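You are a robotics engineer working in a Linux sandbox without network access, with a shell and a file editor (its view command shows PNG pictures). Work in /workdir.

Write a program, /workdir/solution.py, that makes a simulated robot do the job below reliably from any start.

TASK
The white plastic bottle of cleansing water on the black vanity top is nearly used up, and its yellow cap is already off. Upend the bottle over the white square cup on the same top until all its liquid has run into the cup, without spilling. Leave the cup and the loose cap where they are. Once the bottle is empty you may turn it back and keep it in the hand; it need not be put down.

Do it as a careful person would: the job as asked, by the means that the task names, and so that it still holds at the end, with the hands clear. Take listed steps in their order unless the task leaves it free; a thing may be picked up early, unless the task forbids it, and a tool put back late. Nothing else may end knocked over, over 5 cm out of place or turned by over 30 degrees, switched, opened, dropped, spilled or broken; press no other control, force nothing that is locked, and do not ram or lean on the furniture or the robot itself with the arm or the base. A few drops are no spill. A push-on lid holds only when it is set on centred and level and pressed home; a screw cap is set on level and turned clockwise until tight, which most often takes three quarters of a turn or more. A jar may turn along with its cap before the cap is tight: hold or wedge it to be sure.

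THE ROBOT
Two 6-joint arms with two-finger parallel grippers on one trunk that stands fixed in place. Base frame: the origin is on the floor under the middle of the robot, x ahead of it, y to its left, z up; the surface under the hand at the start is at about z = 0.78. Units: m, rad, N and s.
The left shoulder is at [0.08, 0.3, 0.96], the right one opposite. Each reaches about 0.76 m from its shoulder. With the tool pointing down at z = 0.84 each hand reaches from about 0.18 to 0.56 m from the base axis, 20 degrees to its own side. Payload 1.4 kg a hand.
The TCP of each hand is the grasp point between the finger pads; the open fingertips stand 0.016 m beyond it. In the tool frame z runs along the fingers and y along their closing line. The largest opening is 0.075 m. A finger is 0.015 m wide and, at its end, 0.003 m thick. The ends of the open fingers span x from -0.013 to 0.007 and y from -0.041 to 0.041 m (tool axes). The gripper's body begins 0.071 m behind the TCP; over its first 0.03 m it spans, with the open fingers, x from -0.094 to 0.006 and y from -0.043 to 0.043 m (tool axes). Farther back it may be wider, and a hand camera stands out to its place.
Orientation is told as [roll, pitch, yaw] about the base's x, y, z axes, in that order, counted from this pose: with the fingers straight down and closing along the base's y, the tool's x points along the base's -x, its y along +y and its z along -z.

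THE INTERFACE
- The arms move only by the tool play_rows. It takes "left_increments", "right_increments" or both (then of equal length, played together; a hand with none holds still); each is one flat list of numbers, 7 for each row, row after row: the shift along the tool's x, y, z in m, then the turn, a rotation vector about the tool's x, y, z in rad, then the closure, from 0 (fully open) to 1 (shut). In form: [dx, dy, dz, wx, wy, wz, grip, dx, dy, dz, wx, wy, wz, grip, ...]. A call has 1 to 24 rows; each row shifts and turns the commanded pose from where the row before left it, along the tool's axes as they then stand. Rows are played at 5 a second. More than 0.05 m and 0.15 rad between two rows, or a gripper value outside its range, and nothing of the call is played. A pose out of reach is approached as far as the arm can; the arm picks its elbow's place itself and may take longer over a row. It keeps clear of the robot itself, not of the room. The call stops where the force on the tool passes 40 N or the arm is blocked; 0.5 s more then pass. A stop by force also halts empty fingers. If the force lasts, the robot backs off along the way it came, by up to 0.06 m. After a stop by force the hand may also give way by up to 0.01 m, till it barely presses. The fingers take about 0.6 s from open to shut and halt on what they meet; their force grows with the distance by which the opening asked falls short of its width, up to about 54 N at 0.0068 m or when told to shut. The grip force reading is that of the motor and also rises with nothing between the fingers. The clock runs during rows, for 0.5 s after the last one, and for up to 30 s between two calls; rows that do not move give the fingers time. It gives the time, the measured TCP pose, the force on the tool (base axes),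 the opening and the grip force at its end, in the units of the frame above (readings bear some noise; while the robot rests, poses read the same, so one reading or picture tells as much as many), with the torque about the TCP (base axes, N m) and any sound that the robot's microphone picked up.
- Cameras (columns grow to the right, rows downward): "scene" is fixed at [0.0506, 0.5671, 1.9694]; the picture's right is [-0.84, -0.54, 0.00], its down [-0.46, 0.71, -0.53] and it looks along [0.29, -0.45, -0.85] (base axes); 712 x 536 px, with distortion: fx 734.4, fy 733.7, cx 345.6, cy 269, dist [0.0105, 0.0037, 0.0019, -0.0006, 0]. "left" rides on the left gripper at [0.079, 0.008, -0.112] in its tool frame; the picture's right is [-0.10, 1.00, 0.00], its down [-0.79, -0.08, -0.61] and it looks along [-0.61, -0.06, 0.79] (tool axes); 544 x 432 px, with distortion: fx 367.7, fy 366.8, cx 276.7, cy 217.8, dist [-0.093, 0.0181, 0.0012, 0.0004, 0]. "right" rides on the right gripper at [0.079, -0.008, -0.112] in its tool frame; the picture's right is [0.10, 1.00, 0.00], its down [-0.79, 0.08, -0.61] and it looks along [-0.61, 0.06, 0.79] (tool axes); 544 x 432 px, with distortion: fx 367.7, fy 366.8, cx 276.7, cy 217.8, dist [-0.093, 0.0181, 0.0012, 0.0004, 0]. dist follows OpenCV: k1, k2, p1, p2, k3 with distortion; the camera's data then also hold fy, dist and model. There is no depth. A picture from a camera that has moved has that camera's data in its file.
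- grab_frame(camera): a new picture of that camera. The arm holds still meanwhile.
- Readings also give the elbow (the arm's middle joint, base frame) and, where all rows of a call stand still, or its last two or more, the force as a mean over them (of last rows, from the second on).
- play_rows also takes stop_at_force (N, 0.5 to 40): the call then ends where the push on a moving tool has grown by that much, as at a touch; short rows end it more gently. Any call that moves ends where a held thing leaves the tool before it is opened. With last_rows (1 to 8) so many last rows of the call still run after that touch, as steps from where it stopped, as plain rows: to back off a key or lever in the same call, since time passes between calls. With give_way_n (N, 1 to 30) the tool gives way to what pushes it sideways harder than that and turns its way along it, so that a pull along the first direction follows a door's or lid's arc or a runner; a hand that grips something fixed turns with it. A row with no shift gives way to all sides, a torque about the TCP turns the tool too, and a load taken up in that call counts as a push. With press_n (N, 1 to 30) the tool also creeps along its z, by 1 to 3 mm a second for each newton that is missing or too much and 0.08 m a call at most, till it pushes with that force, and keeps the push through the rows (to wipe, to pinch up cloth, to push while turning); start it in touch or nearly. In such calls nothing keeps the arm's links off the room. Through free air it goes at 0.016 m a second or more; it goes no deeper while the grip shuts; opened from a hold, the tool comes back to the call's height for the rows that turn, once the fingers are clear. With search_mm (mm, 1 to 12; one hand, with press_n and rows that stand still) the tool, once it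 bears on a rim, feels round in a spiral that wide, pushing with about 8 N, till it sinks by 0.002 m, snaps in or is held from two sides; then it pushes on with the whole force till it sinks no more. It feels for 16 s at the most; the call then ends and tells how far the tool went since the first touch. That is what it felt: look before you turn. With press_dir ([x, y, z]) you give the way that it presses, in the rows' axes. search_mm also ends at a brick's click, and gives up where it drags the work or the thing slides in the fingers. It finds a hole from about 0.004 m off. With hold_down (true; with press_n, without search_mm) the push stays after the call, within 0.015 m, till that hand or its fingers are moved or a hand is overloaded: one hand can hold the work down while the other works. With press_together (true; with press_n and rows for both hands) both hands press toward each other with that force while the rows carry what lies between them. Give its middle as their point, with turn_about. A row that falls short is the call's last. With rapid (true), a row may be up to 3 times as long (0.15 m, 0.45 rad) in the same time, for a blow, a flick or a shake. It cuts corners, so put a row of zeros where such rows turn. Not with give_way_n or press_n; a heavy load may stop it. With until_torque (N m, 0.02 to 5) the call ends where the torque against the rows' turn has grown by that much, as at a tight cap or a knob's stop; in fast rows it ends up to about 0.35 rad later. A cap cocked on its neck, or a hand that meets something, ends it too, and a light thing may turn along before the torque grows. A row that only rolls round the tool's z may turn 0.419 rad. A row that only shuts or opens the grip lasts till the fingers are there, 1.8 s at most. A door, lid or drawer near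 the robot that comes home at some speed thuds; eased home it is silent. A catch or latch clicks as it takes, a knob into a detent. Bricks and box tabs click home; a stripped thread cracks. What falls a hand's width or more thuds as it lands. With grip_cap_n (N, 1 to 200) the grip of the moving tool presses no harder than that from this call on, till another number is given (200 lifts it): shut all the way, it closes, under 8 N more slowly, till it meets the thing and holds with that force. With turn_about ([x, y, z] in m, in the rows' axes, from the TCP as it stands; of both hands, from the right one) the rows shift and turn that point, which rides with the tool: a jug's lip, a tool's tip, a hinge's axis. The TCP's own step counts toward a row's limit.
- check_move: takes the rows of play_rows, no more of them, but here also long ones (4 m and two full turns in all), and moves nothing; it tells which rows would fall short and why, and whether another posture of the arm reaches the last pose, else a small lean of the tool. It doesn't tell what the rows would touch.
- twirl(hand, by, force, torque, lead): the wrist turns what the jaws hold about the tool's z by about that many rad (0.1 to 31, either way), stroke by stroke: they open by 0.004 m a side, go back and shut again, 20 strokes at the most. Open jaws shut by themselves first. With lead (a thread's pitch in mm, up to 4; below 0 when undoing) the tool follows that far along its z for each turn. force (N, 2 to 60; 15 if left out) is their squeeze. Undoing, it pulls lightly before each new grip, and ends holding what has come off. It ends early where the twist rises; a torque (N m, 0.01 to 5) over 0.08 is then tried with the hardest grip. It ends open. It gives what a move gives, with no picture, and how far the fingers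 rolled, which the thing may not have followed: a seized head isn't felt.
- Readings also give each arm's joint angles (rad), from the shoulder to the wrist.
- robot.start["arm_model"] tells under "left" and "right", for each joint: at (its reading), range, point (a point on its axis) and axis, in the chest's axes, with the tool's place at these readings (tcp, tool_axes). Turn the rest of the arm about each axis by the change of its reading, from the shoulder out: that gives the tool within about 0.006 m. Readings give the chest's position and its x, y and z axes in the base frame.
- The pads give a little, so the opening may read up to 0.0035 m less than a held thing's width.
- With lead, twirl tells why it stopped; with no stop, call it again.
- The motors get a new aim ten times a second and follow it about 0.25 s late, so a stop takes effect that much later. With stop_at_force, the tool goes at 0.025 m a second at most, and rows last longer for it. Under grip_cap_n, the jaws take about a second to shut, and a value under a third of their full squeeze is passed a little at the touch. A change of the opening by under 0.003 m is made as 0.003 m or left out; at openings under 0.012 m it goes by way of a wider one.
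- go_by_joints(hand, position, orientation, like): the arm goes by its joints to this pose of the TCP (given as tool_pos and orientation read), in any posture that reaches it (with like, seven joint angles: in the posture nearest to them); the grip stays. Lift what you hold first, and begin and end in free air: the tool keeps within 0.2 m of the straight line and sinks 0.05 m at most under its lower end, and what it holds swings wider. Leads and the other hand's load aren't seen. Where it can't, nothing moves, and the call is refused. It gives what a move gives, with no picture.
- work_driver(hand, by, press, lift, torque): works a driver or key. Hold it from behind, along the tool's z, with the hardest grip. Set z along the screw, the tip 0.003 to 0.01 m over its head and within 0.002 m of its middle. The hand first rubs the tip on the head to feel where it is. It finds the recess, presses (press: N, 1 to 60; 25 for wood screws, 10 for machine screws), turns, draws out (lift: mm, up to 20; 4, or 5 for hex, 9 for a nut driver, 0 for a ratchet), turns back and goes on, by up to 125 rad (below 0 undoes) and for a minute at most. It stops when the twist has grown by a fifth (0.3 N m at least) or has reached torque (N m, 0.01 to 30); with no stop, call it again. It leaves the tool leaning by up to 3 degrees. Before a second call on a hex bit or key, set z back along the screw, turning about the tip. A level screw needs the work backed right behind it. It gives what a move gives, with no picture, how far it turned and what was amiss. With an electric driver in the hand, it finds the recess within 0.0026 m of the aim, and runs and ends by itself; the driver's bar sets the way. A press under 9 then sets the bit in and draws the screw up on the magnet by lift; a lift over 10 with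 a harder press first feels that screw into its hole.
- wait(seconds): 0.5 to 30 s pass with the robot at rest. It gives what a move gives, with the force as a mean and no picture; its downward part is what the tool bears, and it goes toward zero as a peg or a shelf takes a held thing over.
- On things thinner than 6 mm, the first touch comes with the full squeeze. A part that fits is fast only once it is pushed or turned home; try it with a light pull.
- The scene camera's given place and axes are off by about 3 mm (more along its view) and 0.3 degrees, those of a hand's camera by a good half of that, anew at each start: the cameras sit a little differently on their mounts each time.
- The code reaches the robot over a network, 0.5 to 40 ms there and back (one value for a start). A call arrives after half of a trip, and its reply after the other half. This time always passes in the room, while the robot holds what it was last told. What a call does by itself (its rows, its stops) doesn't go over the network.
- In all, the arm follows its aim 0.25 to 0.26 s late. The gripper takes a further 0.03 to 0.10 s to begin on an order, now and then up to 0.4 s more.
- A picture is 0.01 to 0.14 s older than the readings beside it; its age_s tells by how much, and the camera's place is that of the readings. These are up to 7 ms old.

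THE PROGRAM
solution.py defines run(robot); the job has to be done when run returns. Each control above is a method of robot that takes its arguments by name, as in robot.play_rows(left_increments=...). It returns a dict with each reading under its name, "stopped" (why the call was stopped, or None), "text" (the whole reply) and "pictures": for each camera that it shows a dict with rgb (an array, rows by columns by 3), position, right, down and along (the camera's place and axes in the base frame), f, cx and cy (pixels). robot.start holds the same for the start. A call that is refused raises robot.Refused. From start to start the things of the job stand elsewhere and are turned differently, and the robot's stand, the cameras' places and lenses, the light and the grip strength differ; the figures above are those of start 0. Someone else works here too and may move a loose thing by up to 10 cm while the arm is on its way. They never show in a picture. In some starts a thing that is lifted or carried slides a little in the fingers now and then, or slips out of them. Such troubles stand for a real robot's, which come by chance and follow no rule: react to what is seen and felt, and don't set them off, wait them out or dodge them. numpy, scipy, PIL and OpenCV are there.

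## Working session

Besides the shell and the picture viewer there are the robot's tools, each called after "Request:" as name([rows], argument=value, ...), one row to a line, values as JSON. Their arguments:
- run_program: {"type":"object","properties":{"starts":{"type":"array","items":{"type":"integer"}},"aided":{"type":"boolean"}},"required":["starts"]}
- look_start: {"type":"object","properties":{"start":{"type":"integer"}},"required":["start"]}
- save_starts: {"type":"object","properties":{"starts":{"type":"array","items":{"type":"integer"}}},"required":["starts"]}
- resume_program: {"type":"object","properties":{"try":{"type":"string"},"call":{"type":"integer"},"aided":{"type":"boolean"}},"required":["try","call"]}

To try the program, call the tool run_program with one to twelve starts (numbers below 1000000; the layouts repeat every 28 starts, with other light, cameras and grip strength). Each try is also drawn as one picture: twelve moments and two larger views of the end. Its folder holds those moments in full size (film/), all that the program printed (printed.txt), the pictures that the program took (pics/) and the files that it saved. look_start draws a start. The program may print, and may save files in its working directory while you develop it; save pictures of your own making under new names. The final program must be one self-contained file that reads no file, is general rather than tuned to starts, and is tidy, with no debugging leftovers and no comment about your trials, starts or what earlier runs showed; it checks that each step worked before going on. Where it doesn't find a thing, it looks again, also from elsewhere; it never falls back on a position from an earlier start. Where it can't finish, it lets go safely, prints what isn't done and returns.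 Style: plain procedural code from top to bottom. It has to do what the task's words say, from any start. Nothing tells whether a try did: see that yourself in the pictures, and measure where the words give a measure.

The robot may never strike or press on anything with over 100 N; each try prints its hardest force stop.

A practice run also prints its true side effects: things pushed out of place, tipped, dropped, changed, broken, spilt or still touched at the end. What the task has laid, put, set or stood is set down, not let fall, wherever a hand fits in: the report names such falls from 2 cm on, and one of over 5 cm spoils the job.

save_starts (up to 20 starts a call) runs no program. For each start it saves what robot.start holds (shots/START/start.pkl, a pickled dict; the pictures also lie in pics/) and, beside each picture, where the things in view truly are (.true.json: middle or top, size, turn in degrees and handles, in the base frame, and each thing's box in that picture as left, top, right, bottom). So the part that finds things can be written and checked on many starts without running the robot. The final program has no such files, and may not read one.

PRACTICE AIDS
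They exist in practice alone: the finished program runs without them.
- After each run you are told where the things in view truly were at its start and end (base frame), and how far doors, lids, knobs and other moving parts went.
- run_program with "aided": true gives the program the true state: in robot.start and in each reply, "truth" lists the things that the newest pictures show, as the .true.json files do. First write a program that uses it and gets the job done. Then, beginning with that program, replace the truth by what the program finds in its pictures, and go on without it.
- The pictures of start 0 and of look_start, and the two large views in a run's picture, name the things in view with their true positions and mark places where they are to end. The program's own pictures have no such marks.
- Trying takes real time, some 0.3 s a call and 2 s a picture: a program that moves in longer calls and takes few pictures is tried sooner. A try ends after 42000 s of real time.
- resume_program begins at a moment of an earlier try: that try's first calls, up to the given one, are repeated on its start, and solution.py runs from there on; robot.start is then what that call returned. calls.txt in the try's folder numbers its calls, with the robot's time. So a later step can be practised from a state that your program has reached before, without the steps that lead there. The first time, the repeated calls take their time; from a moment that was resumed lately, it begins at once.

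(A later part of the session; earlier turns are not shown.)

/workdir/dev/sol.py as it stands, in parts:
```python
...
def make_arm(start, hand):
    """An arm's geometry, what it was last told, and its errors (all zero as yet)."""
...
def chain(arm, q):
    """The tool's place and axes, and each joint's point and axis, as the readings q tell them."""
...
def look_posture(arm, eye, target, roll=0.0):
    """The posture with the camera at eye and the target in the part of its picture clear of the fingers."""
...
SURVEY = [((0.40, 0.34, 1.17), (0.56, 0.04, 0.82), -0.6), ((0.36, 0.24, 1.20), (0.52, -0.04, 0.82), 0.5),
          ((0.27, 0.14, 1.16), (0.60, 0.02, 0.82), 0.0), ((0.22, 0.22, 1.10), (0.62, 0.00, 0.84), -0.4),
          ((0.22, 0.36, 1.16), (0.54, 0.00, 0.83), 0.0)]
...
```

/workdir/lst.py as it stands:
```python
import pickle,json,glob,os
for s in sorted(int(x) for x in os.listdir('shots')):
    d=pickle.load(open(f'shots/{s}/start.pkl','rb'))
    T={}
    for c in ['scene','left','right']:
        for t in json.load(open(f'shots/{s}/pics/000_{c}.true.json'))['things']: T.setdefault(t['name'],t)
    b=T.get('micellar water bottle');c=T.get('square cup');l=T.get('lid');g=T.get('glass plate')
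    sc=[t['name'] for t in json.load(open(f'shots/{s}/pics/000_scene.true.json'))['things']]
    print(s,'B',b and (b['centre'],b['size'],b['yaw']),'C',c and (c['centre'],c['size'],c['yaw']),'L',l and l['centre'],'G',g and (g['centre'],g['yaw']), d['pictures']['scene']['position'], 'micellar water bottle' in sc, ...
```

```bash
cd /workdir; cat src/p2_vision.py
```

```text
# ---------------------------------------------------------------- outlines in pictures

def round_rings(profile, count=40):
    angles = np.arange(count) * 2 * np.pi / count
    return np.array([[r * np.cos(a), r * np.sin(a), z] for z, r in profile for a in angles])


def square_ring(z, half_x, half_y, corner):
    """A rectangle with rounded corners."""
    angles = (np.arange(24) + 0.5) * np.pi / 12
    x, y = np.cos(angles), np.sin(angles)
    return np.column_stack([np.sign(x) * (half_x - corner) + corner * x,
                            np.sign(y) * (half_y - corner) + corner * y, np.full(24, z)])


# Each shape: the corners of its convex parts, and the inner edge of its opening.
SHAPES = {
    "bottle": {"parts": [round_rings(BOTTLE_PROFILE[:-1]), round_rings(BOTTLE_PROFILE[-2:])],
               "opening": round_rings([(BOTTLE_HEIGHT, NECK_RADIUS - 0.0005)]), "yaws": [0.0]},
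    "cup": {"parts": [np.vstack([square_ring(0.0046, 0.0312, 0.0291, 0.0123),
                                 square_ring(CUP_HEIGHT, 0.0361, 0.0341, 0.012)])],
            "opening": square_ring(CUP_HEIGHT, 0.0322, 0.0302, 0.0082), "yaws": np.arange(0, 90, 15) * DEG},
}


def finger_corners(width, side):
    """The corners of one finger, in the tool's frame."""
    corners = np.array([[-0.005, 0.001, 0.018], [0.007, 0.001, 0.018], [0.007, 0.012, -0.02],
                        [-0.035, 0.004, -0.005], [-0.065, 0.01, -0.026], [-0.094, 0.0, -0.047],
                        [-0.094, 0.02, -0.05], [-0.045, 0.026, -0.05], [0.007, 0.03, -0.05],
                        [0.007, 0.0, -0.05]])
    return (corners + [0, width / 2, 0]) * [1, side, 1]


def to_pixels(view, points):
    """Where points, given in the camera's frame, show in its picture."""
    depth = np.maximum(points[..., 2], 0.01)
    x, y = points[..., 0] / depth, points[..., 1] / depth
    k1, k2, p1, p2, k3 = view["dist"]
    r = np.minimum(x * x + y * y, 1.6)
    bent = [x * k + 2 * p1 * x * y + p2 * (r + 2 * x * x), y * k + p1 * (r + 2 * y * y) + 2 * p2 * x * y]
    return np.stack(bent, axis=-1) * view["focal"] + view["centre"]


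def make_view(job, camera, picture):
    """A picture with its camera's data, its edge directions and the part that the fingers leave free."""
    grey = picture["rgb"].astype(np.float32).mean(axis=2)
    view = {"camera": camera, "pose": read_camera(picture),
            "focal": np.array([picture["f"], picture.get("fy", picture["f"])]),
            "centre": np.array([picture["cx"], picture["cy"]]),
            "dist": np.array(picture.get("dist", np.zeros(5)), float),
            "grey": cv2.GaussianBlur((grey + 5) ** 0.75, (0, 0), 0.8),
            "free": np.zeros(grey.shape, np.uint8)}
    view["free"][3:-3, 3:-3] = 1
    if camera in HANDS:
        arm = job["arms"][camera]
        view["q"] = read_joints(job["reply"], camera)
        palm = np.array([[x, y, -0.056] for x in (-0.094, 0.008) for y in (-0.06, 0.06)])
        width = job["reply"][camera + "_gripper_width"]
        hidden = np.zeros_like(view["free"])
        for corners in (palm, finger_corners(width, 1), finger_corners(width, -1)):
            pixels = to_pixels(view, (corners - arm["camera"]) @ arm["camera_axes"])
            cv2.fillConvexPoly(hidden, cv2.convexHull(pixels.astype(np.int32)), 1)
        view["free"][cv2.dilate(hidden, np.ones((13, 13), np.uint8)) > 0] = 0
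    log = cv2.GaussianBlur(np.log(grey + 15), (0, 0), 0.9)
    gx, gy = cv2.Sobel(log, -1, 1, 0) / 8, cv2.Sobel(log, -1, 0, 1) / 8
    size = np.sqrt(gx * gx + gy * gy + 0.025 ** 2)
    gx, gy = gx / size, gy / size
    edges = cv2.GaussianBlur(np.dstack([gx, gy, gx * gx - gy * gy, 2 * gx * gy]), (0, 0), 1.0)
    view["edges"] = edges * view["free"][..., None]
    return view


def view_pose(job, view):
    """Where the camera truly was, by the present calibration."""
    if view["camera"] == "scene":
        errors = job["scene_errors"]
        return view["pose"][0] + errors[:3], turn(errors[3:]) @ view["pose"][1]
    arm = job["arms"][view["camera"]]
    return compose(true_tool(arm, view["q"]), camera_on_tool(arm))


def compose(outer, inner):
    return outer[0] + outer[1] @ inner[0], outer[1] @ inner[1]


def seen_from(frame, pose):
    return frame[1].T @ (pose[0] - frame[0]), frame[1].T @ pose[1]


def standing(place):
    """The pose of an upright thing at place = (x, y, z, yaw)."""
    return place[:3], turn(place[3] * UP)


def walk_hull(view, corners, pose, step):
    """Points along the outline of a convex part, their outward normals, and the outline in pixels."""
    def pixels_of(points):
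        return to_pixels(view, points @ pose[1].T + pose[0])

    seen = corners @ pose[1].T + pose[0]
    hull = cv2.convexHull(np.float32(seen[:, :2] / np.maximum(seen[:, 2:], 0.01)), returnPoints=False).ravel()
    loop = corners[np.r_[hull, hull[0]]]
    border = pixels_of(loop)
    way = np.r_[0, np.cumsum(np.linalg.norm(np.diff(border, axis=0), axis=1))]
    count = int(np.clip(way[-1] / step, 4, 400))
    stations = (np.arange(count) + 0.5) * way[-1] / count
    behind, points, ahead = [np.column_stack([np.interp((stations + d) % way[-1], way, c) for c in loop.T])
                             for d in (-0.7, 0.0, 0.7)]
    tangents = pixels_of(ahead) - pixels_of(behind) + 1e-9
    return points, unit(tangents[:, ::-1] * [1, -1]), np.float32(border)


def outline(view, name, pose, step):
    """A thing's edges at a pose in the camera's frame: points on it, and normals from light to dark."""
    def depth_inside(points, border):
        pixels = to_pixels(view, points @ pose[1].T + pose[0]).tolist()
        return np.array([cv2.pointPolygonTest(border, pixel, True) for pixel in pixels])

    parts = [walk_hull(view, corners, pose, step) for corners in SHAPES[name]["parts"]]
    edges = []
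    for part in parts:
        keep = np.ones(len(part[0]), bool)
        for other in parts:
            if other is not part:
                keep &= depth_inside(part[0], other[2]) < -0.5
        edges.append((part[0][keep], part[1][keep]))
    opening = SHAPES[name]["opening"]
    if unit(pose[1] @ opening.mean(axis=0) + pose[0]) @ pose[1][:, 2] < -0.25:
        points, normals, _ = walk_hull(view, opening, pose, step)
        keep = np.max([depth_inside(points, part[2]) for part in parts], axis=0) > 2.0
        edges.append((points[keep], -normals[keep]))
    return np.vstack([e[0] for e in edges]), np.vstack([e[1] for e in edges])


def sample(image, pixels):
    columns = np.clip(pixels[..., 0] + 0.5, 0, image.shape[1] - 1).astype(int)
    rows = np.clip(pixels[..., 1] + 0.5, 0, image.shape[0] - 1).astype(int)
    return image[rows, columns]


def edge_score(view, points, normals):
    """How well the picture's edges follow an outline: about 0 by chance, 1 at best."""
    nx, ny = normals.T
    wanted = np.column_stack([-0.3 * nx, -0.3 * ny, 0.7 * (nx * nx - ny * ny), 1.4 * nx * ny])
    return np.einsum("...ij,ij->...", sample(view["edges"], to_pixels(view, points)), wanted) / len(normals)


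def nearest_edges(view, pixels, normals, reach):
    """The clearest edge across the outline within reach pixels of each point, and a weight for it."""
    offsets = np.arange(-reach - 1, reach + 1.01, 0.5)
    profile = 0
    for aside in (-1, 0, 1):
        spots = np.float32((pixels + aside * normals[:, ::-1] * [1, -1])[:, None] + offsets[:, None] * normals[:, None])
        profile = profile + cv2.remap(view["grey"], spots[..., 0], spots[..., 1], cv2.INTER_LINEAR,
                                      borderMode=cv2.BORDER_REPLICATE) / 3
    drop = profile[:, :-2] - profile[:, 2:]
    strength, offsets = np.maximum(drop, -0.6 * drop), offsets[2:-2]
    before, here, after = strength[:, :-2], strength[:, 1:-1], strength[:, 2:]
    merit = np.sqrt(here) * ((here >= before) & (here > after)) * np.exp(-0.6 * (offsets / reach) ** 2)
    best = np.arange(len(pixels)), merit.argmax(axis=1)
    bend = np.minimum(before[best] - 2 * here[best] + after[best], -1e-6)
    shifts = offsets[best[1]] + 0.25 * np.clip((before[best] - after[best]) / bend, -1, 1)
    weights = np.clip(here[best] - 0.2, 0, 1) * (merit[best] > 0) * sample(view["free"], pixels)
    return pixels + shifts[:, None] * normals, weights


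THING_MIDDLE = np.array([0.0, 0.0, 0.06])


def nudged(pose, change):
    """A pose, shifted by change[:3] and turned about the thing's middle by change[3:]."""
    axes = turn(change[3:]) @ pose[1]
    return pose[0] + change[:3] + (pose[1] - axes) @ THING_MIDDLE, axes


def change_between(start, end):
    return np.r_[end[0] - start[0] + (end[1] - start[1]) @ THING_MIDDLE, turn_between(start[1], end[1])]


def fit_outline(view, name, pose, slack):
    """Fit a thing's outline to the picture, from a pose that is up to slack (m) off.

    Gives None where too little of it shows, else the fitted pose in the camera's frame, its
    edge score, and the linear misfit (rows @ change + rest, in standard deviations) around it.
    """
    middle = pose[0] + pose[1] @ THING_MIDDLE
    if middle[2] < 0.05:
        return None
    points, normals = outline(view, name, pose, 3.0)
    points = points @ pose[1].T + pose[0]
    if sample(view["free"], to_pixels(view, points)).mean() < 0.35:
        return None
    distance = np.linalg.norm(middle)
    steps = np.linspace(-slack, slack, 2 * int(slack * view["focal"][0] / distance / 1.5) + 3)
    shifts = np.array([[x, y, 0] + ahead * slack * unit(middle) for x in steps for y in steps for ahead in (-1, 0, 1)])
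    scores = edge_score(view, points[::2] + shifts[:, None], normals[::2])
    change = np.r_[shifts[np.argmax(scores - 0.03 * (shifts ** 2).sum(axis=1) / slack ** 2)], 0, 0, 0]
    leeway = np.r_[[2 * slack] * 3, [0.04] * 3] + np.r_[0, 0, 0, 0.1 * np.abs(pose[1][:, 2])]
    for reach in (4, 3, 2, 2):
        now = nudged(pose, change)
        points, normals = outline(view, name, now, 3.0)
        pixels = to_pixels(view, points @ now[1].T + now[0])
        targets, weights = nearest_edges(view, pixels, normals, reach)
        moved = [nudged(now, 1e-5 * e) for e in np.eye(6)]
        slopes = np.column_stack([((to_pixels(view, points @ m[1].T + m[0]) - pixels) * normals).sum(axis=1) / 1e-5
                                  for m in moved])
        misses, step = ((pixels - targets) * normals).sum(axis=1), np.zeros(6)
        for _ in range(8):
            trust = weights / np.hypot(1, (slopes @ step + misses) / (0.25 * reach))
            step = -np.linalg.lstsq(np.vstack([slopes * trust[:, None], np.diag(1 / leeway)]),
                                    np.r_[misses * trust, change / leeway], rcond=None)[0]
        change = change + step
    pose = nudged(pose, change)
    points = points @ pose[1].T + pose[0]
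    shown = sample(view["free"], to_pixels(view, points)).mean()
    if shown < 0.35:
        return None
    basis, rows = np.linalg.qr(slopes * trust[:, None])
    floor = np.r_[[0.0005 + 0.003 * distance] * 2, 0.0005 + 0.008 * distance, [0.01] * 3]
    whiten = np.linalg.inv(np.linalg.cholesky(np.eye(6) + (rows * floor ** 2) @ rows.T))
    return {"view": view, "pose": pose, "shown": shown, "score": edge_score(view, points, normals) / shown,
            "rows": whiten @ rows, "rest": whiten @ basis.T @ ((slopes @ step + misses) * trust)}


def misfit(sighting, pose):
    """How far a pose in the camera's frame is from what a fitted outline showed."""
    return sighting["rows"] @ change_between(sighting["pose"], pose) + sighting["rest"]


def search_top(job, views, name, x_range, y_range):
    """The upright place in this area whose outline the views support best, and that support."""
    cell, tile = 0.004, 12
    xs, ys = [np.arange(np.ceil((high - low) / cell / tile) * tile) * cell + low for low, high in (x_range, y_range)]
    grid = np.stack(np.meshgrid(xs, ys, [TOP_Z], indexing="ij"), axis=-1)[:, :, 0]
    yaws = SHAPES[name]["yaws"]
    support = np.zeros((len(yaws), len(xs), len(ys)))
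    for view in views:
        camera = view_pose(job, view)
        scores = np.zeros_like(support)
        for i, j in itertools.product(range(0, len(xs), tile), range(0, len(ys), tile)):
            feet = (grid[i:i + tile, j:j + tile] - camera[0]) @ camera[1]
            foot = feet.mean(axis=(0, 1))
            if foot[2] < 0.08 or not sample(view["free"], to_pixels(view, feet + camera[1][2] * 0.06)).any():
                continue
            for k, yaw in enumerate(yaws):
                axes = camera[1].T @ turn(yaw * UP)
                points, normals = outline(view, name, (foot, axes), 0.007 * view["focal"][0] / foot[2])
                scores[k, i:i + tile, j:j + tile] = edge_score(view, feet[:, :, None] + points @ axes.T, normals)
        support += np.maximum(maximum_filter(scores, size=(1, 5, 5)) - 0.15, 0) + 0.1 * scores
    k, i, j = np.unravel_index(support.argmax(), support.shape)
    return np.r_[grid[i, j], yaws[k]], support.max()
```

```bash
cd /workdir; cat src/p3_calib.py src/p4_motion.py src/p5_find.py dev/e6.py
```

```text
# ---------------------------------------------------------------- calibration

def calibrate_wrist(job, arm, views):
    """Find an arm's joint offsets roughly, from features that its camera saw in several postures."""
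    detector = cv2.SIFT_create(nfeatures=1500, contrastThreshold=0.015)
    rays, descriptors = [], []
    for view in views:
        image = np.uint8(255 * (view["grey"] / view["grey"].max()) ** 0.8)
        spots, described = detector.detectAndCompute(image, cv2.erode(view["free"], np.ones((9, 9), np.uint8)))
        if len(spots) < 2:
            raise RuntimeError(f"the {arm['hand']} camera shows nothing")
        lens = np.vstack([np.column_stack([np.diag(view["focal"]), view["centre"]]), UP])
        flat = cv2.undistortPoints(np.array([[s.pt] for s in spots]), lens, view["dist"])[:, 0]
        rays.append(np.column_stack([flat, np.ones(len(flat))]))
        descriptors.append(described)
    pairs = []
    for i, j in itertools.combinations(range(len(views)), 2):
        matches = [a for a, b in cv2.BFMatcher().knnMatch(descriptors[i], descriptors[j], k=2)
                   if a.distance < 0.72 * b.distance]
        pairs.append((i, j, rays[i][[m.queryIdx for m in matches]], rays[j][[m.trainIdx for m in matches]]))

    def misses(scaled, tolerance):
        arm["errors"] = np.r_[scaled, np.zeros(len(ARM_ERROR_SIZES) - 6)] * ARM_ERROR_SIZES
        poses = [view_pose(job, view) for view in views]
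        off_line = []
        for i, j, first, second in pairs:
            first, second, base = first @ poses[i][1].T, second @ poses[j][1].T, poses[j][0] - poses[i][0]
            across = np.cross(base, first), np.cross(base, second)
            off_line.append((across[0] * second).sum(axis=1) / np.linalg.norm(np.hstack(across), axis=1))
        off_line = np.concatenate(off_line) * views[0]["focal"][0] / tolerance
        return np.r_[off_line / np.hypot(1, off_line), 1.5 * scaled]

    scaled = np.zeros(6)
    for tolerance in (12.0, 5.0, 2.0):
        scaled = least_squares(misses, scaled, args=(tolerance,), diff_step=None, max_nfev=30).x
    agreeing = np.count_nonzero(np.abs(misses(scaled, 2.0)[:-6]) < 0.6)
    arm["guess"] = arm["errors"] * [i in (3, 4, 5) for i in range(len(ARM_ERROR_SIZES))]
    return agreeing


def adjust(job):
    """Fit the errors of arms and cameras, and the places of the things, to all sightings so far."""
    arms, stands = list(job["arms"].values()), job["stands"]
    arm_sizes = np.minimum(ARM_ERROR_SIZES, 1.5 * DEG)
    sizes = np.r_[np.tile(arm_sizes, 2), SCENE_ERROR_SIZES, np.tile([0.1, 0.1, 0.002, 1.0], len(stands))]
    expected = np.concatenate([arm["guess"] for arm in arms] + [np.zeros(6)]
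                              + [[*stand["place"][:2], TOP_Z, stand["place"][3]] for stand in stands])
    present = np.concatenate([arm["errors"] for arm in arms] + [job["scene_errors"]] + [s["place"] for s in stands])
    count = len(arm_sizes)

    def misses(scaled):
        values = expected + scaled * sizes
        arms[0]["errors"], arms[1]["errors"], job["scene_errors"], places = np.split(
            values, [count, 2 * count, 2 * count + 6])
        rows = [scaled]
        for stand, place in zip(stands, places.reshape(-1, 4)):
            stand["place"] = place
            pose = standing(place)
            for sighting in stand["sightings"]:
                seen = seen_from(view_pose(job, sighting["view"]), pose)
                miss = misfit(sighting, seen)
                rows.append(miss / (1 + miss @ miss / 16) ** 0.35)
        return np.concatenate(rows)

    misses(least_squares(misses, (present - expected) / sizes, max_nfev=8).x)


# ---------------------------------------------------------------- moving and looking

def play(job, arm, postures, **options):
    """Play one row for each posture. Tells whether all of them were followed."""
    hand = arm["hand"]
    for first in range(0, len(postures), 24):
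        rows = []
        for q in postures[first:first + 24]:
            (place, axes), (told, told_axes) = chain(arm, q)[:2], arm["told"]
            rows += [*told_axes.T @ (place - told), *told_axes.T @ turn_between(told_axes, axes), arm["grip"]]
            arm["q"], arm["told"] = q, (place, axes)
        reply = job["robot"].play_rows(**{hand + "_increments": [float(value) for value in rows]}, **options)
        job["reply"] = reply
        if reply["stopped"] or any("out of reach" in key for key in reply):
            arm["q"] = read_joints(reply, hand)
            arm["told"] = chain(arm, arm["q"])[:2]
            return False
    return True


def move(job, arm, postures, speed=0.18, turn_speed=0.6):
    """Go through the postures, at no more than speed (m/s) and turn_speed (rad/s), easing in and out."""
    corners = [arm["q"], *postures]
    path = np.vstack([np.linspace(a, b, 8, endpoint=False) for a, b in zip(corners, corners[1:])] + [corners[-1]])
    poses = [chain(arm, q)[:2] for q in path]
    lasts = [max(np.linalg.norm(b[0] - a[0]) / speed, np.linalg.norm(turn_between(a[1], b[1])) / turn_speed, 1e-6)
             for a, b in zip(poses, poses[1:])]
    clock = np.r_[0, np.cumsum(lasts)]
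    paces = np.r_[0.4, np.ones(int(np.ceil(5 * clock[-1]))), 0.4, 0.0]
    times = np.cumsum(paces) / paces.sum() * clock[-1]
    return play(job, arm, np.column_stack([np.interp(times, clock, angles) for angles in path.T]))


def set_grip(job, arm, closure, **options):
    arm["grip"] = closure
    play(job, arm, [arm["q"]] * 5, **options)


def look(job, *cameras):
    return [make_view(job, c, job["robot"].grab_frame(camera=c)["pictures"][c]) for c in cameras]


def look_posture(arm, eye, target, roll=0.0):
    """The posture with the camera at eye and the target in the part of its picture clear of the fingers."""
    along = unit(np.subtract(target, eye))
    right = unit(np.cross(UP, along))
    camera, camera_axes = camera_on_tool(arm)
    axes = np.column_stack([right, np.cross(along, right), along])
    axes = axes @ turn([0, 0, roll]) @ turn([-0.27, 0, 0]) @ camera_axes.T
    return solve_pose(arm, eye - axes @ camera, axes, arm["at"])


# ---------------------------------------------------------------- finding the things

# Views over the top for the left hand (the right one mirrors them): eye, target, roll.
# The last one is where a hand waits and watches, out of the other's way.
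SURVEY = [((0.40, 0.34, 1.17), (0.56, 0.04, 0.82), -0.6), ((0.36, 0.24, 1.20), (0.52, -0.04, 0.82), 0.5),
          ((0.27, 0.14, 1.16), (0.60, 0.02, 0.82), 0.0), ((0.22, 0.22, 1.10), (0.62, 0.00, 0.84), -0.4),
          ((0.22, 0.36, 1.16), (0.54, 0.00, 0.83), 0.0)]


def survey(job, arm):
    """Lift the hand and look over the top from several postures."""
    tool, axes = true_tool(arm, arm["q"])
    arm["grip"] = 0.9
    move(job, arm, [solve_pose(arm, tool + [-0.02, 0, 0.14], axes, arm["q"])])
    views = []
    for eye, target, roll in SURVEY:
        mirror = np.array([1, arm["side"], 1])
        q = look_posture(arm, mirror * eye, mirror * target, arm["side"] * roll)
        if q is not None and move(job, arm, [q]):
            views += look(job, arm["hand"])
    return views


def run(robot):
    import pickle
    job = {"robot": robot, "reply": robot.start, "arms": {h: make_arm(robot.start, h) for h in HANDS}, "scene_errors": np.zeros(6), "stands": []}
    log=[]
    class P:
        def play_rows(s,**k):
            r=robot.play_rows(**k);s.r=r
            if r['stopped'] or any('out of reach' in x for x in r):print(r['text'][-400:])
            return r
        def grab_frame(s,camera):
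            r=robot.grab_frame(camera=camera);log.append((camera,s.r,r['pictures'][camera]));return r
    job['robot']=P()
    for h in HANDS: survey(job, job["arms"][h])
    look(job,'scene')
    pickle.dump((robot.start,log),open('log.pkl','wb'))
```

```bash
cd /workdir; cat dev/e5.py dev/mv.py; cat dev/kin.py; python3 lst.py | head -45
```

```text
def run(robot):
    import sys;sys.stdout=open('out.txt','w')
    init(robot)
    b=np.array(truth(robot.start,'micellar water bottle')['centre']);c=np.array(truth(robot.start,'square cup')['centre'])
    CAL=dict(right=([.8,-.3,0,2.8,2.5,3.9],[11.2,-.3,-4.4]),left=([-.7,.1,-.4,-4.9,-1.4,-.9],[-24.7,-1.4,1.5]))
    for h in CAL:
        S[h]['T']=calibrated(S[h]['arm'],np.radians(CAL[h][0]),np.array(CAL[h][1])/1e3);S[h]['q']=q6(robot.start,h)
    try:
        h='right';T=S[h]['T'];a=np.radians(20);H=.078
        s=T['pt'][0];az=np.arctan2(b[1]-s[1],b[0]-s[0]);R=tool_R(az,a);g=np.r_[b[:2],.78+H];u=np.array([np.cos(az),np.sin(az),0])
        cp,cR=cam_in_tool(robot.start,'left')
        p,Rl=look_pose('left',np.array([.40,.33,1.04]),np.r_[c[:2],.9],cp,cR)
        goq(robot,'left',lineq('left',p,Rl,5));report('left')
        goq(robot,h,lineq(h,g-u*.1+[0,0,.08],R,5));report(h);snap(robot,h,'pre')
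        goq(robot,h,lineq(h,g-u*.07+[0,0,.005],R,3),dp=.015);report(h);snap(robot,h,'pre')
        goq(robot,h,lineq(h,g+u*.003+[0,0,.003],R,3),dp=.01);report(h);snap(robot,h,'at')
        play(robot,h,[(S[h]['p'],S[h]['R'])]*6,grip=1.,grip_cap_n=25);report(h);snap(robot,h,'grip')
        print(truth(S['r'],'micellar water bottle'))
        goq(robot,h,lineq(h,g+[0,0,.06],R,3),dp=.015);report(h);snap(robot,h,'lift')
        t=truth(S['r'],'micellar water bottle');print(t,fk(T,q6(S['r'],h))[0])
        axis=np.array([-np.cos(a),0,-np.sin(a)]);mouth=axis*(.125-H)
        ring=np.array([[np.cos(t),np.sin(t)] for t in np.arange(12)*np.pi/6]);ex=np.array([0,1.,0]);ey=np.cross(axis,ex)
        pts=np.concatenate([axis*(z-H)+r*(ring[:,:1]*ex+ring[:,1:]*ey) for z,r in [(0,.024),(.03,.024),(.06,.024),(.088,.024),(.111,.0115),(.125,.0115)]]+[np.array([[x,sy*y,z] for sy in(1,-1) for x,y,z in [(-.005,.026,.017),(.007,.026,.017),(-.035,.03,-.005),(-.065,.03,-.026),(-.094,.024,-.047),(-.094,.05,-.047),(-.094,.04,-.08)]])])
        def at(w):
            q=np.r_[S[h]['q'][:3],0,w[1],w[2]];q[3]=w[0]-q[1]-q[2]
            for _ in range(3):
                p,R=fk(T,q);ax=R@axis;d=R.T@[0,0,-1.];d=d-axis*(d@axis);pt=mouth+.011*d/np.linalg.norm(d)
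                xy=c[:2]-ax[:2]*.014
                W=(pts-pt)@R.T;dd=np.linalg.norm(W[:,:2]+xy-c[:2],axis=1)
                z=np.max(.872+.012-W[:,2]-1.5*np.maximum(0,dd-.055))
                q,e=ik_wrist(T,pt,np.r_[xy,z],w,q)
            return q,np.degrees(np.arccos(ax[2])),z-.872
        th=np.pi/2+np.radians(55)-np.radians(2.5)
        w0=np.array([np.pi/2+a,np.pi/2,0]);w1=np.array([th,np.pi/2+.6,2.03])
        Q=lineq(h,g+[0,0,.125],R,2);goq(robot,h,Q);Q=[]
        for k in np.linspace(0,1,12):
            q,tl,z=at(w0+(w1-w0)*k);Q.append(q);print(k,q.round(2),tl,z)
        goq(robot,h,Q,dp=.02,dr=.08);report(h);snap(robot,'left','ready');snap(robot,h,'ready')
        for q5 in np.arange(np.pi/2+.5,.08,-.1):
            q,tl,z=at([th,q5,2.03])
            goq(robot,h,[q],dr=.02,hold=0);report(h,f'tilt {tl:.0f} {z:.3f}')
            snap(robot,'left',f'{tl:.0f}')
            print(truth(S['r'],'micellar water bottle'))
        robot.wait(seconds=4);snap(robot,'left','180')
        snap(robot,h,'inv');snap(robot,'scene','inv')
        goq(robot,h,[at([th,q5,2.03])[0] for q5 in np.arange(.2,2.2,.2)]+Q[::-1][:8],dr=.1)
        snap(robot,'left','0')
    finally: dump();sys.stdout.flush()
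import pickle
LOG=[]
S={}
def init(robot):
    r=robot.start
    S['r']=r
    for h in ('left','right'):
        S[h]=dict(arm=make_arm(r,h),p=np.array(r[h+'_tool_pos']),R=rpy2R(r[h+'_orientation']),grip=0.)
def meas(h,r=None):
    r=r or S['r']
    return np.array(r[h+'_tool_pos']),rpy2R(r[h+'_orientation'])
def play(robot,h,poses,grip=None,**kw):
    H=S[h]
    if grip is not None:H['grip']=grip
    for k in range(0,len(poses),24):
        rows=[]
        for p,R in poses[k:k+24]:
            rows+=list(H['R'].T@(p-H['p']))+list(Rot.from_matrix(H['R'].T@R).as_rotvec())+[H['grip']]
            H['p'],H['R']=p,R
        r=robot.play_rows(**{h+'_increments':[float(x) for x in rows]},**kw)
        S['r']=r
        if r['stopped']:
            print('STOP',r['stopped']);break
    return r
def line(h,p,R,dp=0.03,dr=0.1):
    H=S[h];w=Rot.from_matrix(H['R'].T@R).as_rotvec()
    n=int(max(1,np.ceil(np.linalg.norm(p-H['p'])/dp),np.ceil(np.linalg.norm(w)/dr)))
    return [(H['p']+(p-H['p'])*k/n,H['R']@rotv(w*k/n)) for k in range(1,n+1)]
def report(h,tag=''):
    p,R=meas(h);H=S[h]
    print(tag,h,'t',S['r']['time'],'dp',np.round(p-H['p'],4),'dR',np.round(np.degrees(Rot.from_matrix(R@H['R'].T).as_rotvec()),1),'q',q6(S['r'],h),'F',S['r'][h+'_wrist_force'],'w',S['r'][h+'_gripper_width'],S['r'][h+'_gripper_force'])
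def snap(robot,cam,tag):
    r=robot.grab_frame(camera=cam);S['r']={**S['r'],**r}
    LOG.append((tag,cam,S["r"]))
    return r['pictures'][cam]
def dump(): pickle.dump(LOG,open('log.pkl','wb'))
def truth(r,name):
    T=r['truth']
    if isinstance(T,dict):T=T.get('things',T)
    for t in T:
        if t['name']==name:return t
def cam_in_tool(r,h):
    cam=r['pictures'][h];p,R=meas(h,r)
    return R.T@(cam['position']-p),R.T@np.c_[cam['right'],cam['down'],cam['along']]
def jpath(h,q0,q1,dp=0.04,dr=0.13):
    A=S[h]['arm'];n=2
    while True:
        P=[fk(A,q0+(q1-q0)*k/n) for k in range(n+1)]
        if all(np.linalg.norm(a[0]-b[0])<dp and Rot.from_matrix(a[1].T@b[1]).magnitude()<dr for a,b in zip(P,P[1:])):return P[1:]
        n+=1
def calibrated(A,dq,t):
    return {**A,'at':A['at']-dq,'pt':A['pt']+t,'p':A['p']+t}
def ik_wrist(T,point,target,w,q0):
    def mk(x):return np.r_[x,w[0]-x[1]-x[2],w[1],w[2]]
    def f(x):
        p,R=fk(T,mk(x));return p+R@point-target
    r=least_squares(f,q0[:3],bounds=([-3,-1.5,.4],[3,2,3]));return mk(r.x),np.linalg.norm(r.fun)
def goq(robot,h,Q,hold=1,**kw):
    P=[]
    for q in Q:
        P+=jpath(h,S[h]['q'],q,**kw);S[h]['q']=q
    return play(robot,h,P+[P[-1]]*hold)
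def lineq(h,p,R,n):
    T=S[h]['T'];q=S[h]['q'];p0,R0=fk(T,q);w=Rot.from_matrix(R0.T@R).as_rotvec();Q=[]
    for k in range(1,n+1):
        q,e=ik(T,p0+(p-p0)*k/n,R0@rotv(w*k/n),q);Q.append(q)
    return Q
def look_pose(h,C,target,cp,cR,row=-.27):
    z=(target-C)/np.linalg.norm(target-C);x=np.cross([0,0,1],z);x/=np.linalg.norm(x);y=np.cross(z,x)
    R=np.c_[x,y,z]@rotv([row,0,0])@cR.T
    return C-R@cp,R
import numpy as np
from scipy.spatial.transform import Rotation as Rot
from scipy.optimize import least_squares
DOWN=np.diag([-1.,1.,-1.])
IDX=[0,1,3,4,5,6]
def rotv(v): return Rot.from_rotvec(v).as_matrix()
def rot_axis(a,t):
    K=np.array([[0,-a[2],a[1]],[a[2],0,-a[0]],[-a[1],a[0],0]])
    return np.eye(3)+np.sin(t)*K+(1-np.cos(t))*K@K
def rpy2R(o): return Rot.from_euler('xyz',o).as_matrix()@DOWN
def R2rpy(R): return Rot.from_matrix(R@DOWN).as_euler('xyz')
def make_arm(start,hand):
    m=start['arm_model'][hand]; c=np.array(start['chest position']); A=np.array(start['chest axes']).T
    ax=np.array(m['axis'])[IDX]@A.T; ax/=np.linalg.norm(ax,axis=1)[:,None]
    R=Rot.from_matrix(A@np.array(m['tool_axes']).T).as_matrix()
    return dict(hand=hand,at=np.array(m['at'])[IDX],lo=np.array(m['range'])[IDX,0],hi=np.array(m['range'])[IDX,1],pt=np.array(m['point'])[IDX]@A.T+c,ax=ax,p=A@np.array(m['tcp'])+c,R=R)
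def fk_all(arm,q):
    R=np.eye(3);t=np.zeros(3);out=[]
    for i in range(6):
        Ri=rot_axis(arm['ax'][i],q[i]-arm['at'][i])
        t=t+R@(arm['pt'][i]-Ri@arm['pt'][i]);R=R@Ri
        out.append((R,t))
    return out
def fk(arm,q):
    R,t=fk_all(arm,q)[-1]
    return R@arm['p']+t,R@arm['R']
def jac(arm,q):
    F=fk_all(arm,q);R,t=F[-1];p=R@arm['p']+t
    J=np.zeros((6,6))
    for i,(Ri,ti) in enumerate(F):
        a=Ri@arm['ax'][i];J[:3,i]=np.cross(a,p-(Ri@arm['pt'][i]+ti));J[3:,i]=a
    return p,R@arm['R'],J
def ik(arm,p,R,q0,margin=0.03,it=60):
    q=np.array(q0,float);W=np.array([1,1,1,.2,.2,.2])
    for _ in range(it):
        pp,RR,J=jac(arm,q)
        e=np.r_[p-pp,Rot.from_matrix(R@RR.T).as_rotvec()]*W
        if np.linalg.norm(e)<1e-5:break
        J=J*W[:,None]
        d=np.linalg.solve(J.T@J+1e-4*np.eye(6),J.T@e)
        d*=min(1,0.4/np.abs(d).max())
        q=np.clip(q+d,arm['lo']+margin,arm['hi']-margin)
    return q,np.linalg.norm(e)
def tool_R(az,a,roll=0.):
    """tool pointing toward azimuth az, a below the level"""
    return rotv([0,0,az])@rotv([0,-(np.pi/2-a),0])@DOWN@rotv([0,0,roll])
def q6(r,hand): return np.array(r[hand+'_joint angles'])[IDX]
def q7(q): return [float(x) for x in np.insert(q,2,0.)]
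0 B ([0.531, -0.07, 0.846], [0.048, 0.048, 0.133], -112.0) C ([0.473, 0.081, 0.826], [0.072, 0.068, 0.092], -72.0) L [0.69, -0.04, 0.789] G ([0.607, -0.459, 0.782], -88.0) [0.0506 0.5671 1.9694] True True
1 B ([0.453, -0.162, 0.846], [0.048, 0.048, 0.133], 126.0) C ([0.458, 0.054, 0.826], [0.072, 0.068, 0.092], 123.0) L [0.69, -0.09, 0.789] G ([0.607, -0.509, 0.782], -88.0) [0.7298 1.2282 1.9   ] True True
2 B ([0.62, -0.068, 0.846], [0.048, 0.048, 0.133], -66.0) C ([0.535, 0.054, 0.826], [0.072, 0.068, 0.092], -164.0) L [0.69, 0.01, 0.789] G ([0.607, -0.409, 0.782], -88.0) [0.1961 0.4748 1.6246] True True
3 B ([0.498, -0.092, 0.846], [0.048, 0.048, 0.133], 104.0) C ([0.631, 0.081, 0.826], [0.072, 0.068, 0.092], -67.0) L [0.74, -0.04, 0.789] G ([0.657, -0.459, 0.782], -88.0) [-0.0207  0.5931  1.9014] True True
4 B ([0.672, -0.031, 0.846], [0.048, 0.048, 0.133], -93.0) C ([0.507, 0.03, 0.826], [0.072, 0.068, 0.092], 90.0) L None G ([0.657, -0.409, 0.782], -88.0) [0.8218 0.9487 1.5968] True True
5 B ([0.681, -0.02, 0.846], [0.048, 0.048, 0.133], 171.0) C ([0.5, -0.014, 0.826], [0.072, 0.068, 0.092], -3.0) L [0.74, -0.09, 0.789] G ([0.657, -0.509, 0.782], -88.0) [0.2282 0.9556 1.629 ] True True
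6 B ([0.653, -0.097, 0.846], [0.048, 0.048, 0.133], -179.0) C ([0.435, -0.031, 0.826], [0.072, 0.068, 0.092], -89.0) L [0.69, -0.04, 0.789] G ([0.607, -0.459, 0.782], -88.0) [ 0.427  -0.4852  1.6734] True True
7 B ([0.505, -0.025, 0.846], [0.048, 0.048, 0.133], 9.0) C ([0.654, 0.077, 0.826], [0.072, 0.068, 0.092], 132.0) L [0.69, -0.04, 0.789] G ([0.607, -0.459, 0.782], -88.0) [0.2074 0.4737 1.6333] True True
8 B ([0.521, 0.022, 0.846], [0.048, 0.048, 0.133], 56.0) C ([0.607, 0.145, 0.826], [0.072, 0.068, 0.092], -158.0) L None G ([0.657, -0.409, 0.782], -88.0) [ 0.0469 -0.6496  1.8915] True True
9 B ([0.546, -0.082, 0.846], [0.048, 0.048, 0.133], 179.0) C ([0.628, 0.134, 0.826], [0.072, 0.068, 0.092], -156.0) L [0.74, -0.04, 0.789] G ([0.657, -0.459, 0.782], -88.0) [0.4858 0.6472 1.5157] True True
10 B ([0.623, -0.063, 0.846], [0.048, 0.048, 0.133], -27.0) C ([0.621, 0.056, 0.826], [0.072, 0.068, 0.092], -135.0) L None G ([0.757, -0.409, 0.782], -88.0) [0.5938 1.0173 1.5954] True True
11 B ([0.454, -0.076, 0.846], [0.048, 0.048, 0.133], -96.0) C ([0.611, -0.042, 0.826], [0.072, 0.068, 0.092], -27.0) L [0.69, -0.09, 0.789] G ([0.607, -0.509, 0.782], -88.0) [0.7737 0.8957 1.6651] True True
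12 B ([0.506, -0.037, 0.846], [0.048, 0.048, 0.133], 147.0) C ([0.607, -0.052, 0.826], [0.072, 0.068, 0.092], -157.0) L [0.69, -0.04, 0.789] G ([0.607, -0.459, 0.782], -88.0) [0.2713 0.4997 1.6339] True True
13 B ([0.504, -0.006, 0.846], [0.048, 0.048, 0.133], 2.0) C ([0.572, 0.193, 0.826], [0.072, 0.068, 0.092], -166.0) L None G ([0.657, -0.409, 0.782], -88.0) [0.8067 1.2543 1.8605] True True
14 B ([0.514, 0.029, 0.846], [0.048, 0.048, 0.133], 32.0) C ([0.581, 0.163, 0.826], [0.072, 0.068, 0.092], 96.0) L None G ([0.657, -0.409, 0.782], -88.0) [ 0.208  -0.6469  1.9599] True True
15 B ([0.491, -0.013, 0.846], [0.048, 0.048, 0.133], -12.0) C ([0.633, 0.13, 0.826], [0.072, 0.068, 0.092], 26.0) L [0.69, -0.04, 0.789] G ([0.607, -0.459, 0.782], -88.0) [0.4547 0.6275 1.5351] True True
16 B ([0.618, 0.081, 0.846], [0.048, 0.048, 0.133], -77.0) C ([0.531, 0.03, 0.826], [0.072, 0.068, 0.092], -166.0) L [0.64, 0.01, 0.789] G ([0.557, -0.409, 0.782], -88.0) [ 0.4294 -0.9515  1.6875] True True
17 B ([0.632, -0.061, 0.846], [0.048, 0.048, 0.133], -158.0) C ([0.433, 0.104, 0.826], [0.072, 0.068, 0.092], -36.0) L [0.64, 0.01, 0.789] G ([0.557, -0.409, 0.782], -88.0) [ 0.2484 -0.7592  1.8793] True True
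18 B ([0.671, -0.035, 0.846], [0.048, 0.048, 0.133], 9.0) C ([0.564, 0.103, 0.826], [0.072, 0.068, 0.092], 29.0) L [0.74, -0.09, 0.789] G ([0.657, -0.509, 0.782], -88.0) [ 0.181  -0.4658  1.6198] True True
19 B ([0.53, -0.105, 0.846], [0.048, 0.048, 0.133], -14.0) C ([0.553, 0.105, 0.826], [0.072, 0.068, 0.092], -148.0) L [0.74, -0.09, 0.789] G ([0.657, -0.509, 0.782], -88.0) [0.4079 0.9462 1.6843] True True
20 B ([0.388, -0.067, 0.846], [0.048, 0.048, 0.133], 171.0) C ([0.595, 0.12, 0.826], [0.072, 0.068, 0.092], -90.0) L None G ([0.557, -0.459, 0.782], -88.0) [0.2221 0.9734 1.6216] True True
21 B ([0.544, -0.107, 0.846], [0.048, 0.048, 0.133], -44.0) C ([0.601, 0.049, 0.826], [0.072, 0.068, 0.092], 148.0) L [0.74, -0.09, 0.789] G ([0.657, -0.509, 0.782], -88.0) [0.2002 0.4876 1.6146] True True
22 B ([0.42, -0.105, 0.846], [0.048, 0.048, 0.133], -173.0) C ([0.405, 0.135, 0.826], [0.072, 0.068, 0.092], -23.0) L [0.64, -0.04, 0.789] G ([0.557, -0.459, 0.782], -88.0) [-0.6998 -1.2965  2.2802] True True
23 B ([0.621, -0.002, 0.846], [0.048, 0.048, 0.133], -123.0) C ([0.477, -0.075, 0.826], [0.072, 0.068, 0.092], 144.0) L None G ([0.607, -0.509, 0.782], -88.0) [0.1989 0.5641 1.5496] True True
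24 B ([0.612, -0.119, 0.846], [0.048, 0.048, 0.133], 22.0) C ([0.59, 0.044, 0.826], [0.072, 0.068, 0.092], 93.0) L [0.64, -0.04, 0.789] G ([0.557, -0.459, 0.782], -88.0) [0.3886 0.4734 1.686 ] True True
25 B ([0.478, -0.071, 0.846], [0.048, 0.048, 0.133], 109.0) C ([0.438, 0.047, 0.826], [0.072, 0.068, 0.092], -124.0) L [0.69, -0.04, 0.789] G ([0.607, -0.459, 0.782], -88.0) [ 0.5813 -0.4168  1.6811] True True
26 B ([0.45, 0.061, 0.846], [0.048, 0.048, 0.133], -130.0) C ([0.635, 0.134, 0.826], [0.072, 0.068, 0.092], -6.0) L [0.64, 0.01, 0.789] G ([0.557, -0.409, 0.782], -88.0) [ 0.2545 -0.5797  1.5499] True True
27 B ([0.586, -0.01, 0.846], [0.048, 0.048, 0.133], -53.0) C ([0.479, 0.044, 0.826], [0.072, 0.068, 0.092], -69.0) L [0.69, -0.04, 0.789] G ([0.607, -0.459, 0.782], -88.0) [ 0.1667 -0.5292  1.5676] True True
28 B ([0.531, -0.07, 0.846], [0.048, 0.048, 0.133], -112.0) C ([0.473, 0.081, 0.826], [0.072, 0.068, 0.092], -72.0) L [0.69, -0.04, 0.789] G ([0.607, -0.459, 0.782], -88.0) [0.0675 0.5707 1.9783] True True
29 B ([0.453, -0.162, 0.846], [0.048, 0.048, 0.133], 126.0) C ([0.458, 0.054, 0.826], [0.072, 0.068, 0.092], 123.0) L [0.69, -0.09, 0.789] G ([0.607, -0.509, 0.782], -88.0) [-0.9664 -1.0684  2.1748] True True
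30 B ([0.62, -0.068, 0.846], [0.048, 0.048, 0.133], -66.0) C ([0.535, 0.054, 0.826], [0.072, 0.068, 0.092], -164.0) L [0.69, 0.01, 0.789] G ([0.607, -0.409, 0.782], -88.0) [ 0.307  -0.5544  1.5966] True True
31 B ([0.498, -0.092, 0.846], [0.048, 0.048, 0.133], 104.0) C ([0.631, 0.081, 0.826], [0.072, 0.068, 0.092], -67.0) L [0.74, -0.04, 0.789] G ([0.657, -0.459, 0.782], -88.0) [0.6449 1.6646 2.2261] True True
32 B ([0.672, -0.031, 0.846], [0.048, 0.048, 0.133], -93.0) C ([0.507, 0.03, 0.826], [0.072, 0.068, 0.092], 90.0) L None G ([0.657, -0.409, 0.782], -88.0) [0.2068 0.3834 1.6938] True True
33 B ([0.681, -0.02, 0.846], [0.048, 0.048, 0.133], 171.0) C ([0.5, -0.014, 0.826], [0.072, 0.068, 0.092], -3.0) L None G ([0.657, -0.509, 0.782], -88.0) [-0.241   1.4621  2.2847] True True
34 B ([0.653, -0.097, 0.846], [0.048, 0.048, 0.133], -179.0) C ([0.435, -0.031, 0.826], [0.072, 0.068, 0.092], -89.0) L [0.69, -0.04, 0.789] G ([0.607, -0.459, 0.782], -88.0) [0.5588 0.6701 1.4424] True True
35 B ([0.505, -0.025, 0.846], [0.048, 0.048, 0.133], 9.0) C ([0.654, 0.077, 0.826], [0.072, 0.068, 0.092], 132.0) L [0.69, -0.04, 0.789] G ([0.607, -0.459, 0.782], -88.0) [0.7008 0.9764 1.6074] True True
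36 B ([0.521, 0.022, 0.846], [0.048, 0.048, 0.133], 56.0) C ([0.607, 0.145, 0.826], [0.072, 0.068, 0.092], -158.0) L None G ([0.657, -0.409, 0.782], -88.0) [ 0.2854 -0.4592  1.6696] True True
37 B ([0.546, -0.082, 0.846], [0.048, 0.048, 0.133], 179.0) C ([0.628, 0.134, 0.826], [0.072, 0.068, 0.092], -156.0) L [0.74, -0.04, 0.789] G ([0.657, -0.459, 0.782], -88.0) [ 0.172  -0.6043  1.9749] True True
38 B ([0.623, -0.063, 0.846], [0.048, 0.048, 0.133], -27.0) C ([0.621, 0.056, 0.826], [0.072, 0.068, 0.092], -135.0) L None G ([0.757, -0.409, 0.782], -88.0) [0.2436 0.402  1.6933] True True
39 B ([0.454, -0.076, 0.846], [0.048, 0.048, 0.133], -96.0) C ([0.611, -0.042, 0.826], [0.072, 0.068, 0.092], -27.0) L [0.69, -0.09, 0.789] G ([0.607, -0.509, 0.782], -88.0) [ 0.1889 -0.4379  1.6587] True True
```

View /workdir/start0/pics/000_scene.png

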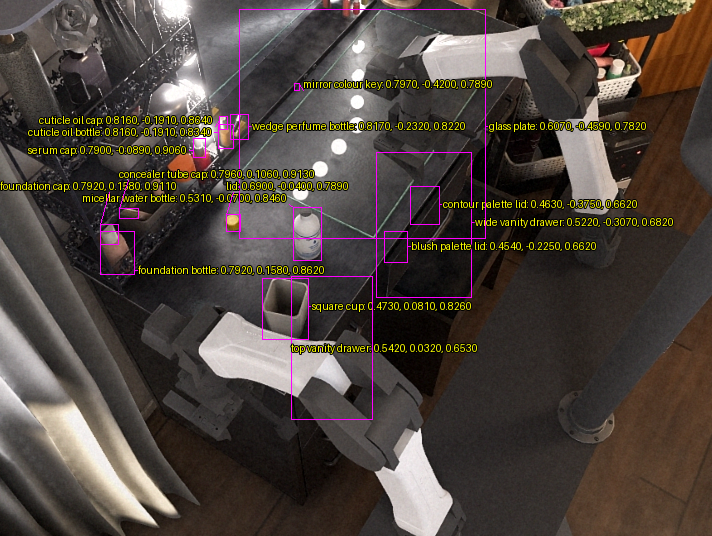

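```bash
cd /workdir; cat > dev/t10.py <<'E'
import sys,pickle;sys.path.insert(0,'dev')
from sol import *
np.set_printoptions(precision=2,suppress=True,linewidth=150)
st=pickle.load(open('shots/0/start.pkl','rb'))
arm=make_arm(st,'left')
print(arm['low'],arm['high'])
for eye,t,r in [((0.36,0.34,1.10),(0.56,0.04,0.82),-0.5),((0.36,0.34,1.10),(0.56,0.04,0.82),0),((0.40,0.30,1.06),(0.56,0.04,0.82),-.3),((0.32,0.22,1.15),(0.55,-0.02,0.82),0.5),((0.30,0.40,1.1),(0.55,0.0,0.82),0.5),((0.30,0.40,1.1),(0.55,0.0,0.82),-0.5)]+SURVEY:
    q=look_posture(arm,np.array(eye),np.array(t),r)
    print(eye,r,q,None if q is None else chain(arm,q)[0])
E
python3 dev/t10.py
```

```text
[-2.58 -1.54  0.03 -1.54  0.03 -2.06] [3.02 2.06 3.05 1.54 3.11 2.06]
(0.36, 0.34, 1.1) -0.5 None None
(0.36, 0.34, 1.1) 0 [ 0.07  0.23  1.34  1.24  1.17 -0.75] [0.43 0.24 1.04]
(0.4, 0.3, 1.06) -0.3 [ 0.1   0.53  1.1   1.27  1.08 -0.51] [0.47 0.2  1.  ]
(0.32, 0.22, 1.15) 0.5 [ 0.59  0.13  1.35  1.19  1.66 -0.57] [0.39 0.13 1.07]
(0.3, 0.4, 1.1) 0.5 [-0.08 -0.32  1.9   1.03  1.08 -1.26] [0.36 0.28 1.05]
(0.3, 0.4, 1.1) -0.5 None None
(0.4, 0.34, 1.17) -0.6 None None
(0.36, 0.24, 1.2) 0.5 None None
(0.27, 0.14, 1.16) 0.0 [0.56 0.3  1.04 1.4  1.66 0.3 ] [0.38 0.1  1.09]
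(0.22, 0.22, 1.1) -0.4 [ 0.24 -0.26  1.86  0.89  1.26  0.26] [0.34 0.17 1.06]
(0.22, 0.36, 1.16) 0.0 [-0.04 -0.22  1.52  1.45  1.13 -0.7 ] [0.3  0.26 1.11]
```

```bash
cd /workdir; python3 - <<'E'
s=open('src/p5_find.py').read()
s=s.replace("((0.40, 0.34, 1.17), (0.56, 0.04, 0.82), -0.6), ((0.36, 0.24, 1.20), (0.52, -0.04, 0.82), 0.5)","((0.36, 0.34, 1.10), (0.56, 0.04, 0.82), 0.0), ((0.32, 0.22, 1.15), (0.55, -0.02, 0.82), 0.5)")
open('src/p5_find.py','w').write(s)
E
cat > mk.sh <<'E'
#!/bin/bash
cd /workdir; cat src/p*.py > dev/sol.py; cat dev/sol.py $1 > solution.py
E
chmod +x mk.sh; ./mk.sh dev/e6.py; wc solution.py
```

```text
  552  3266 26654 solution.py
```

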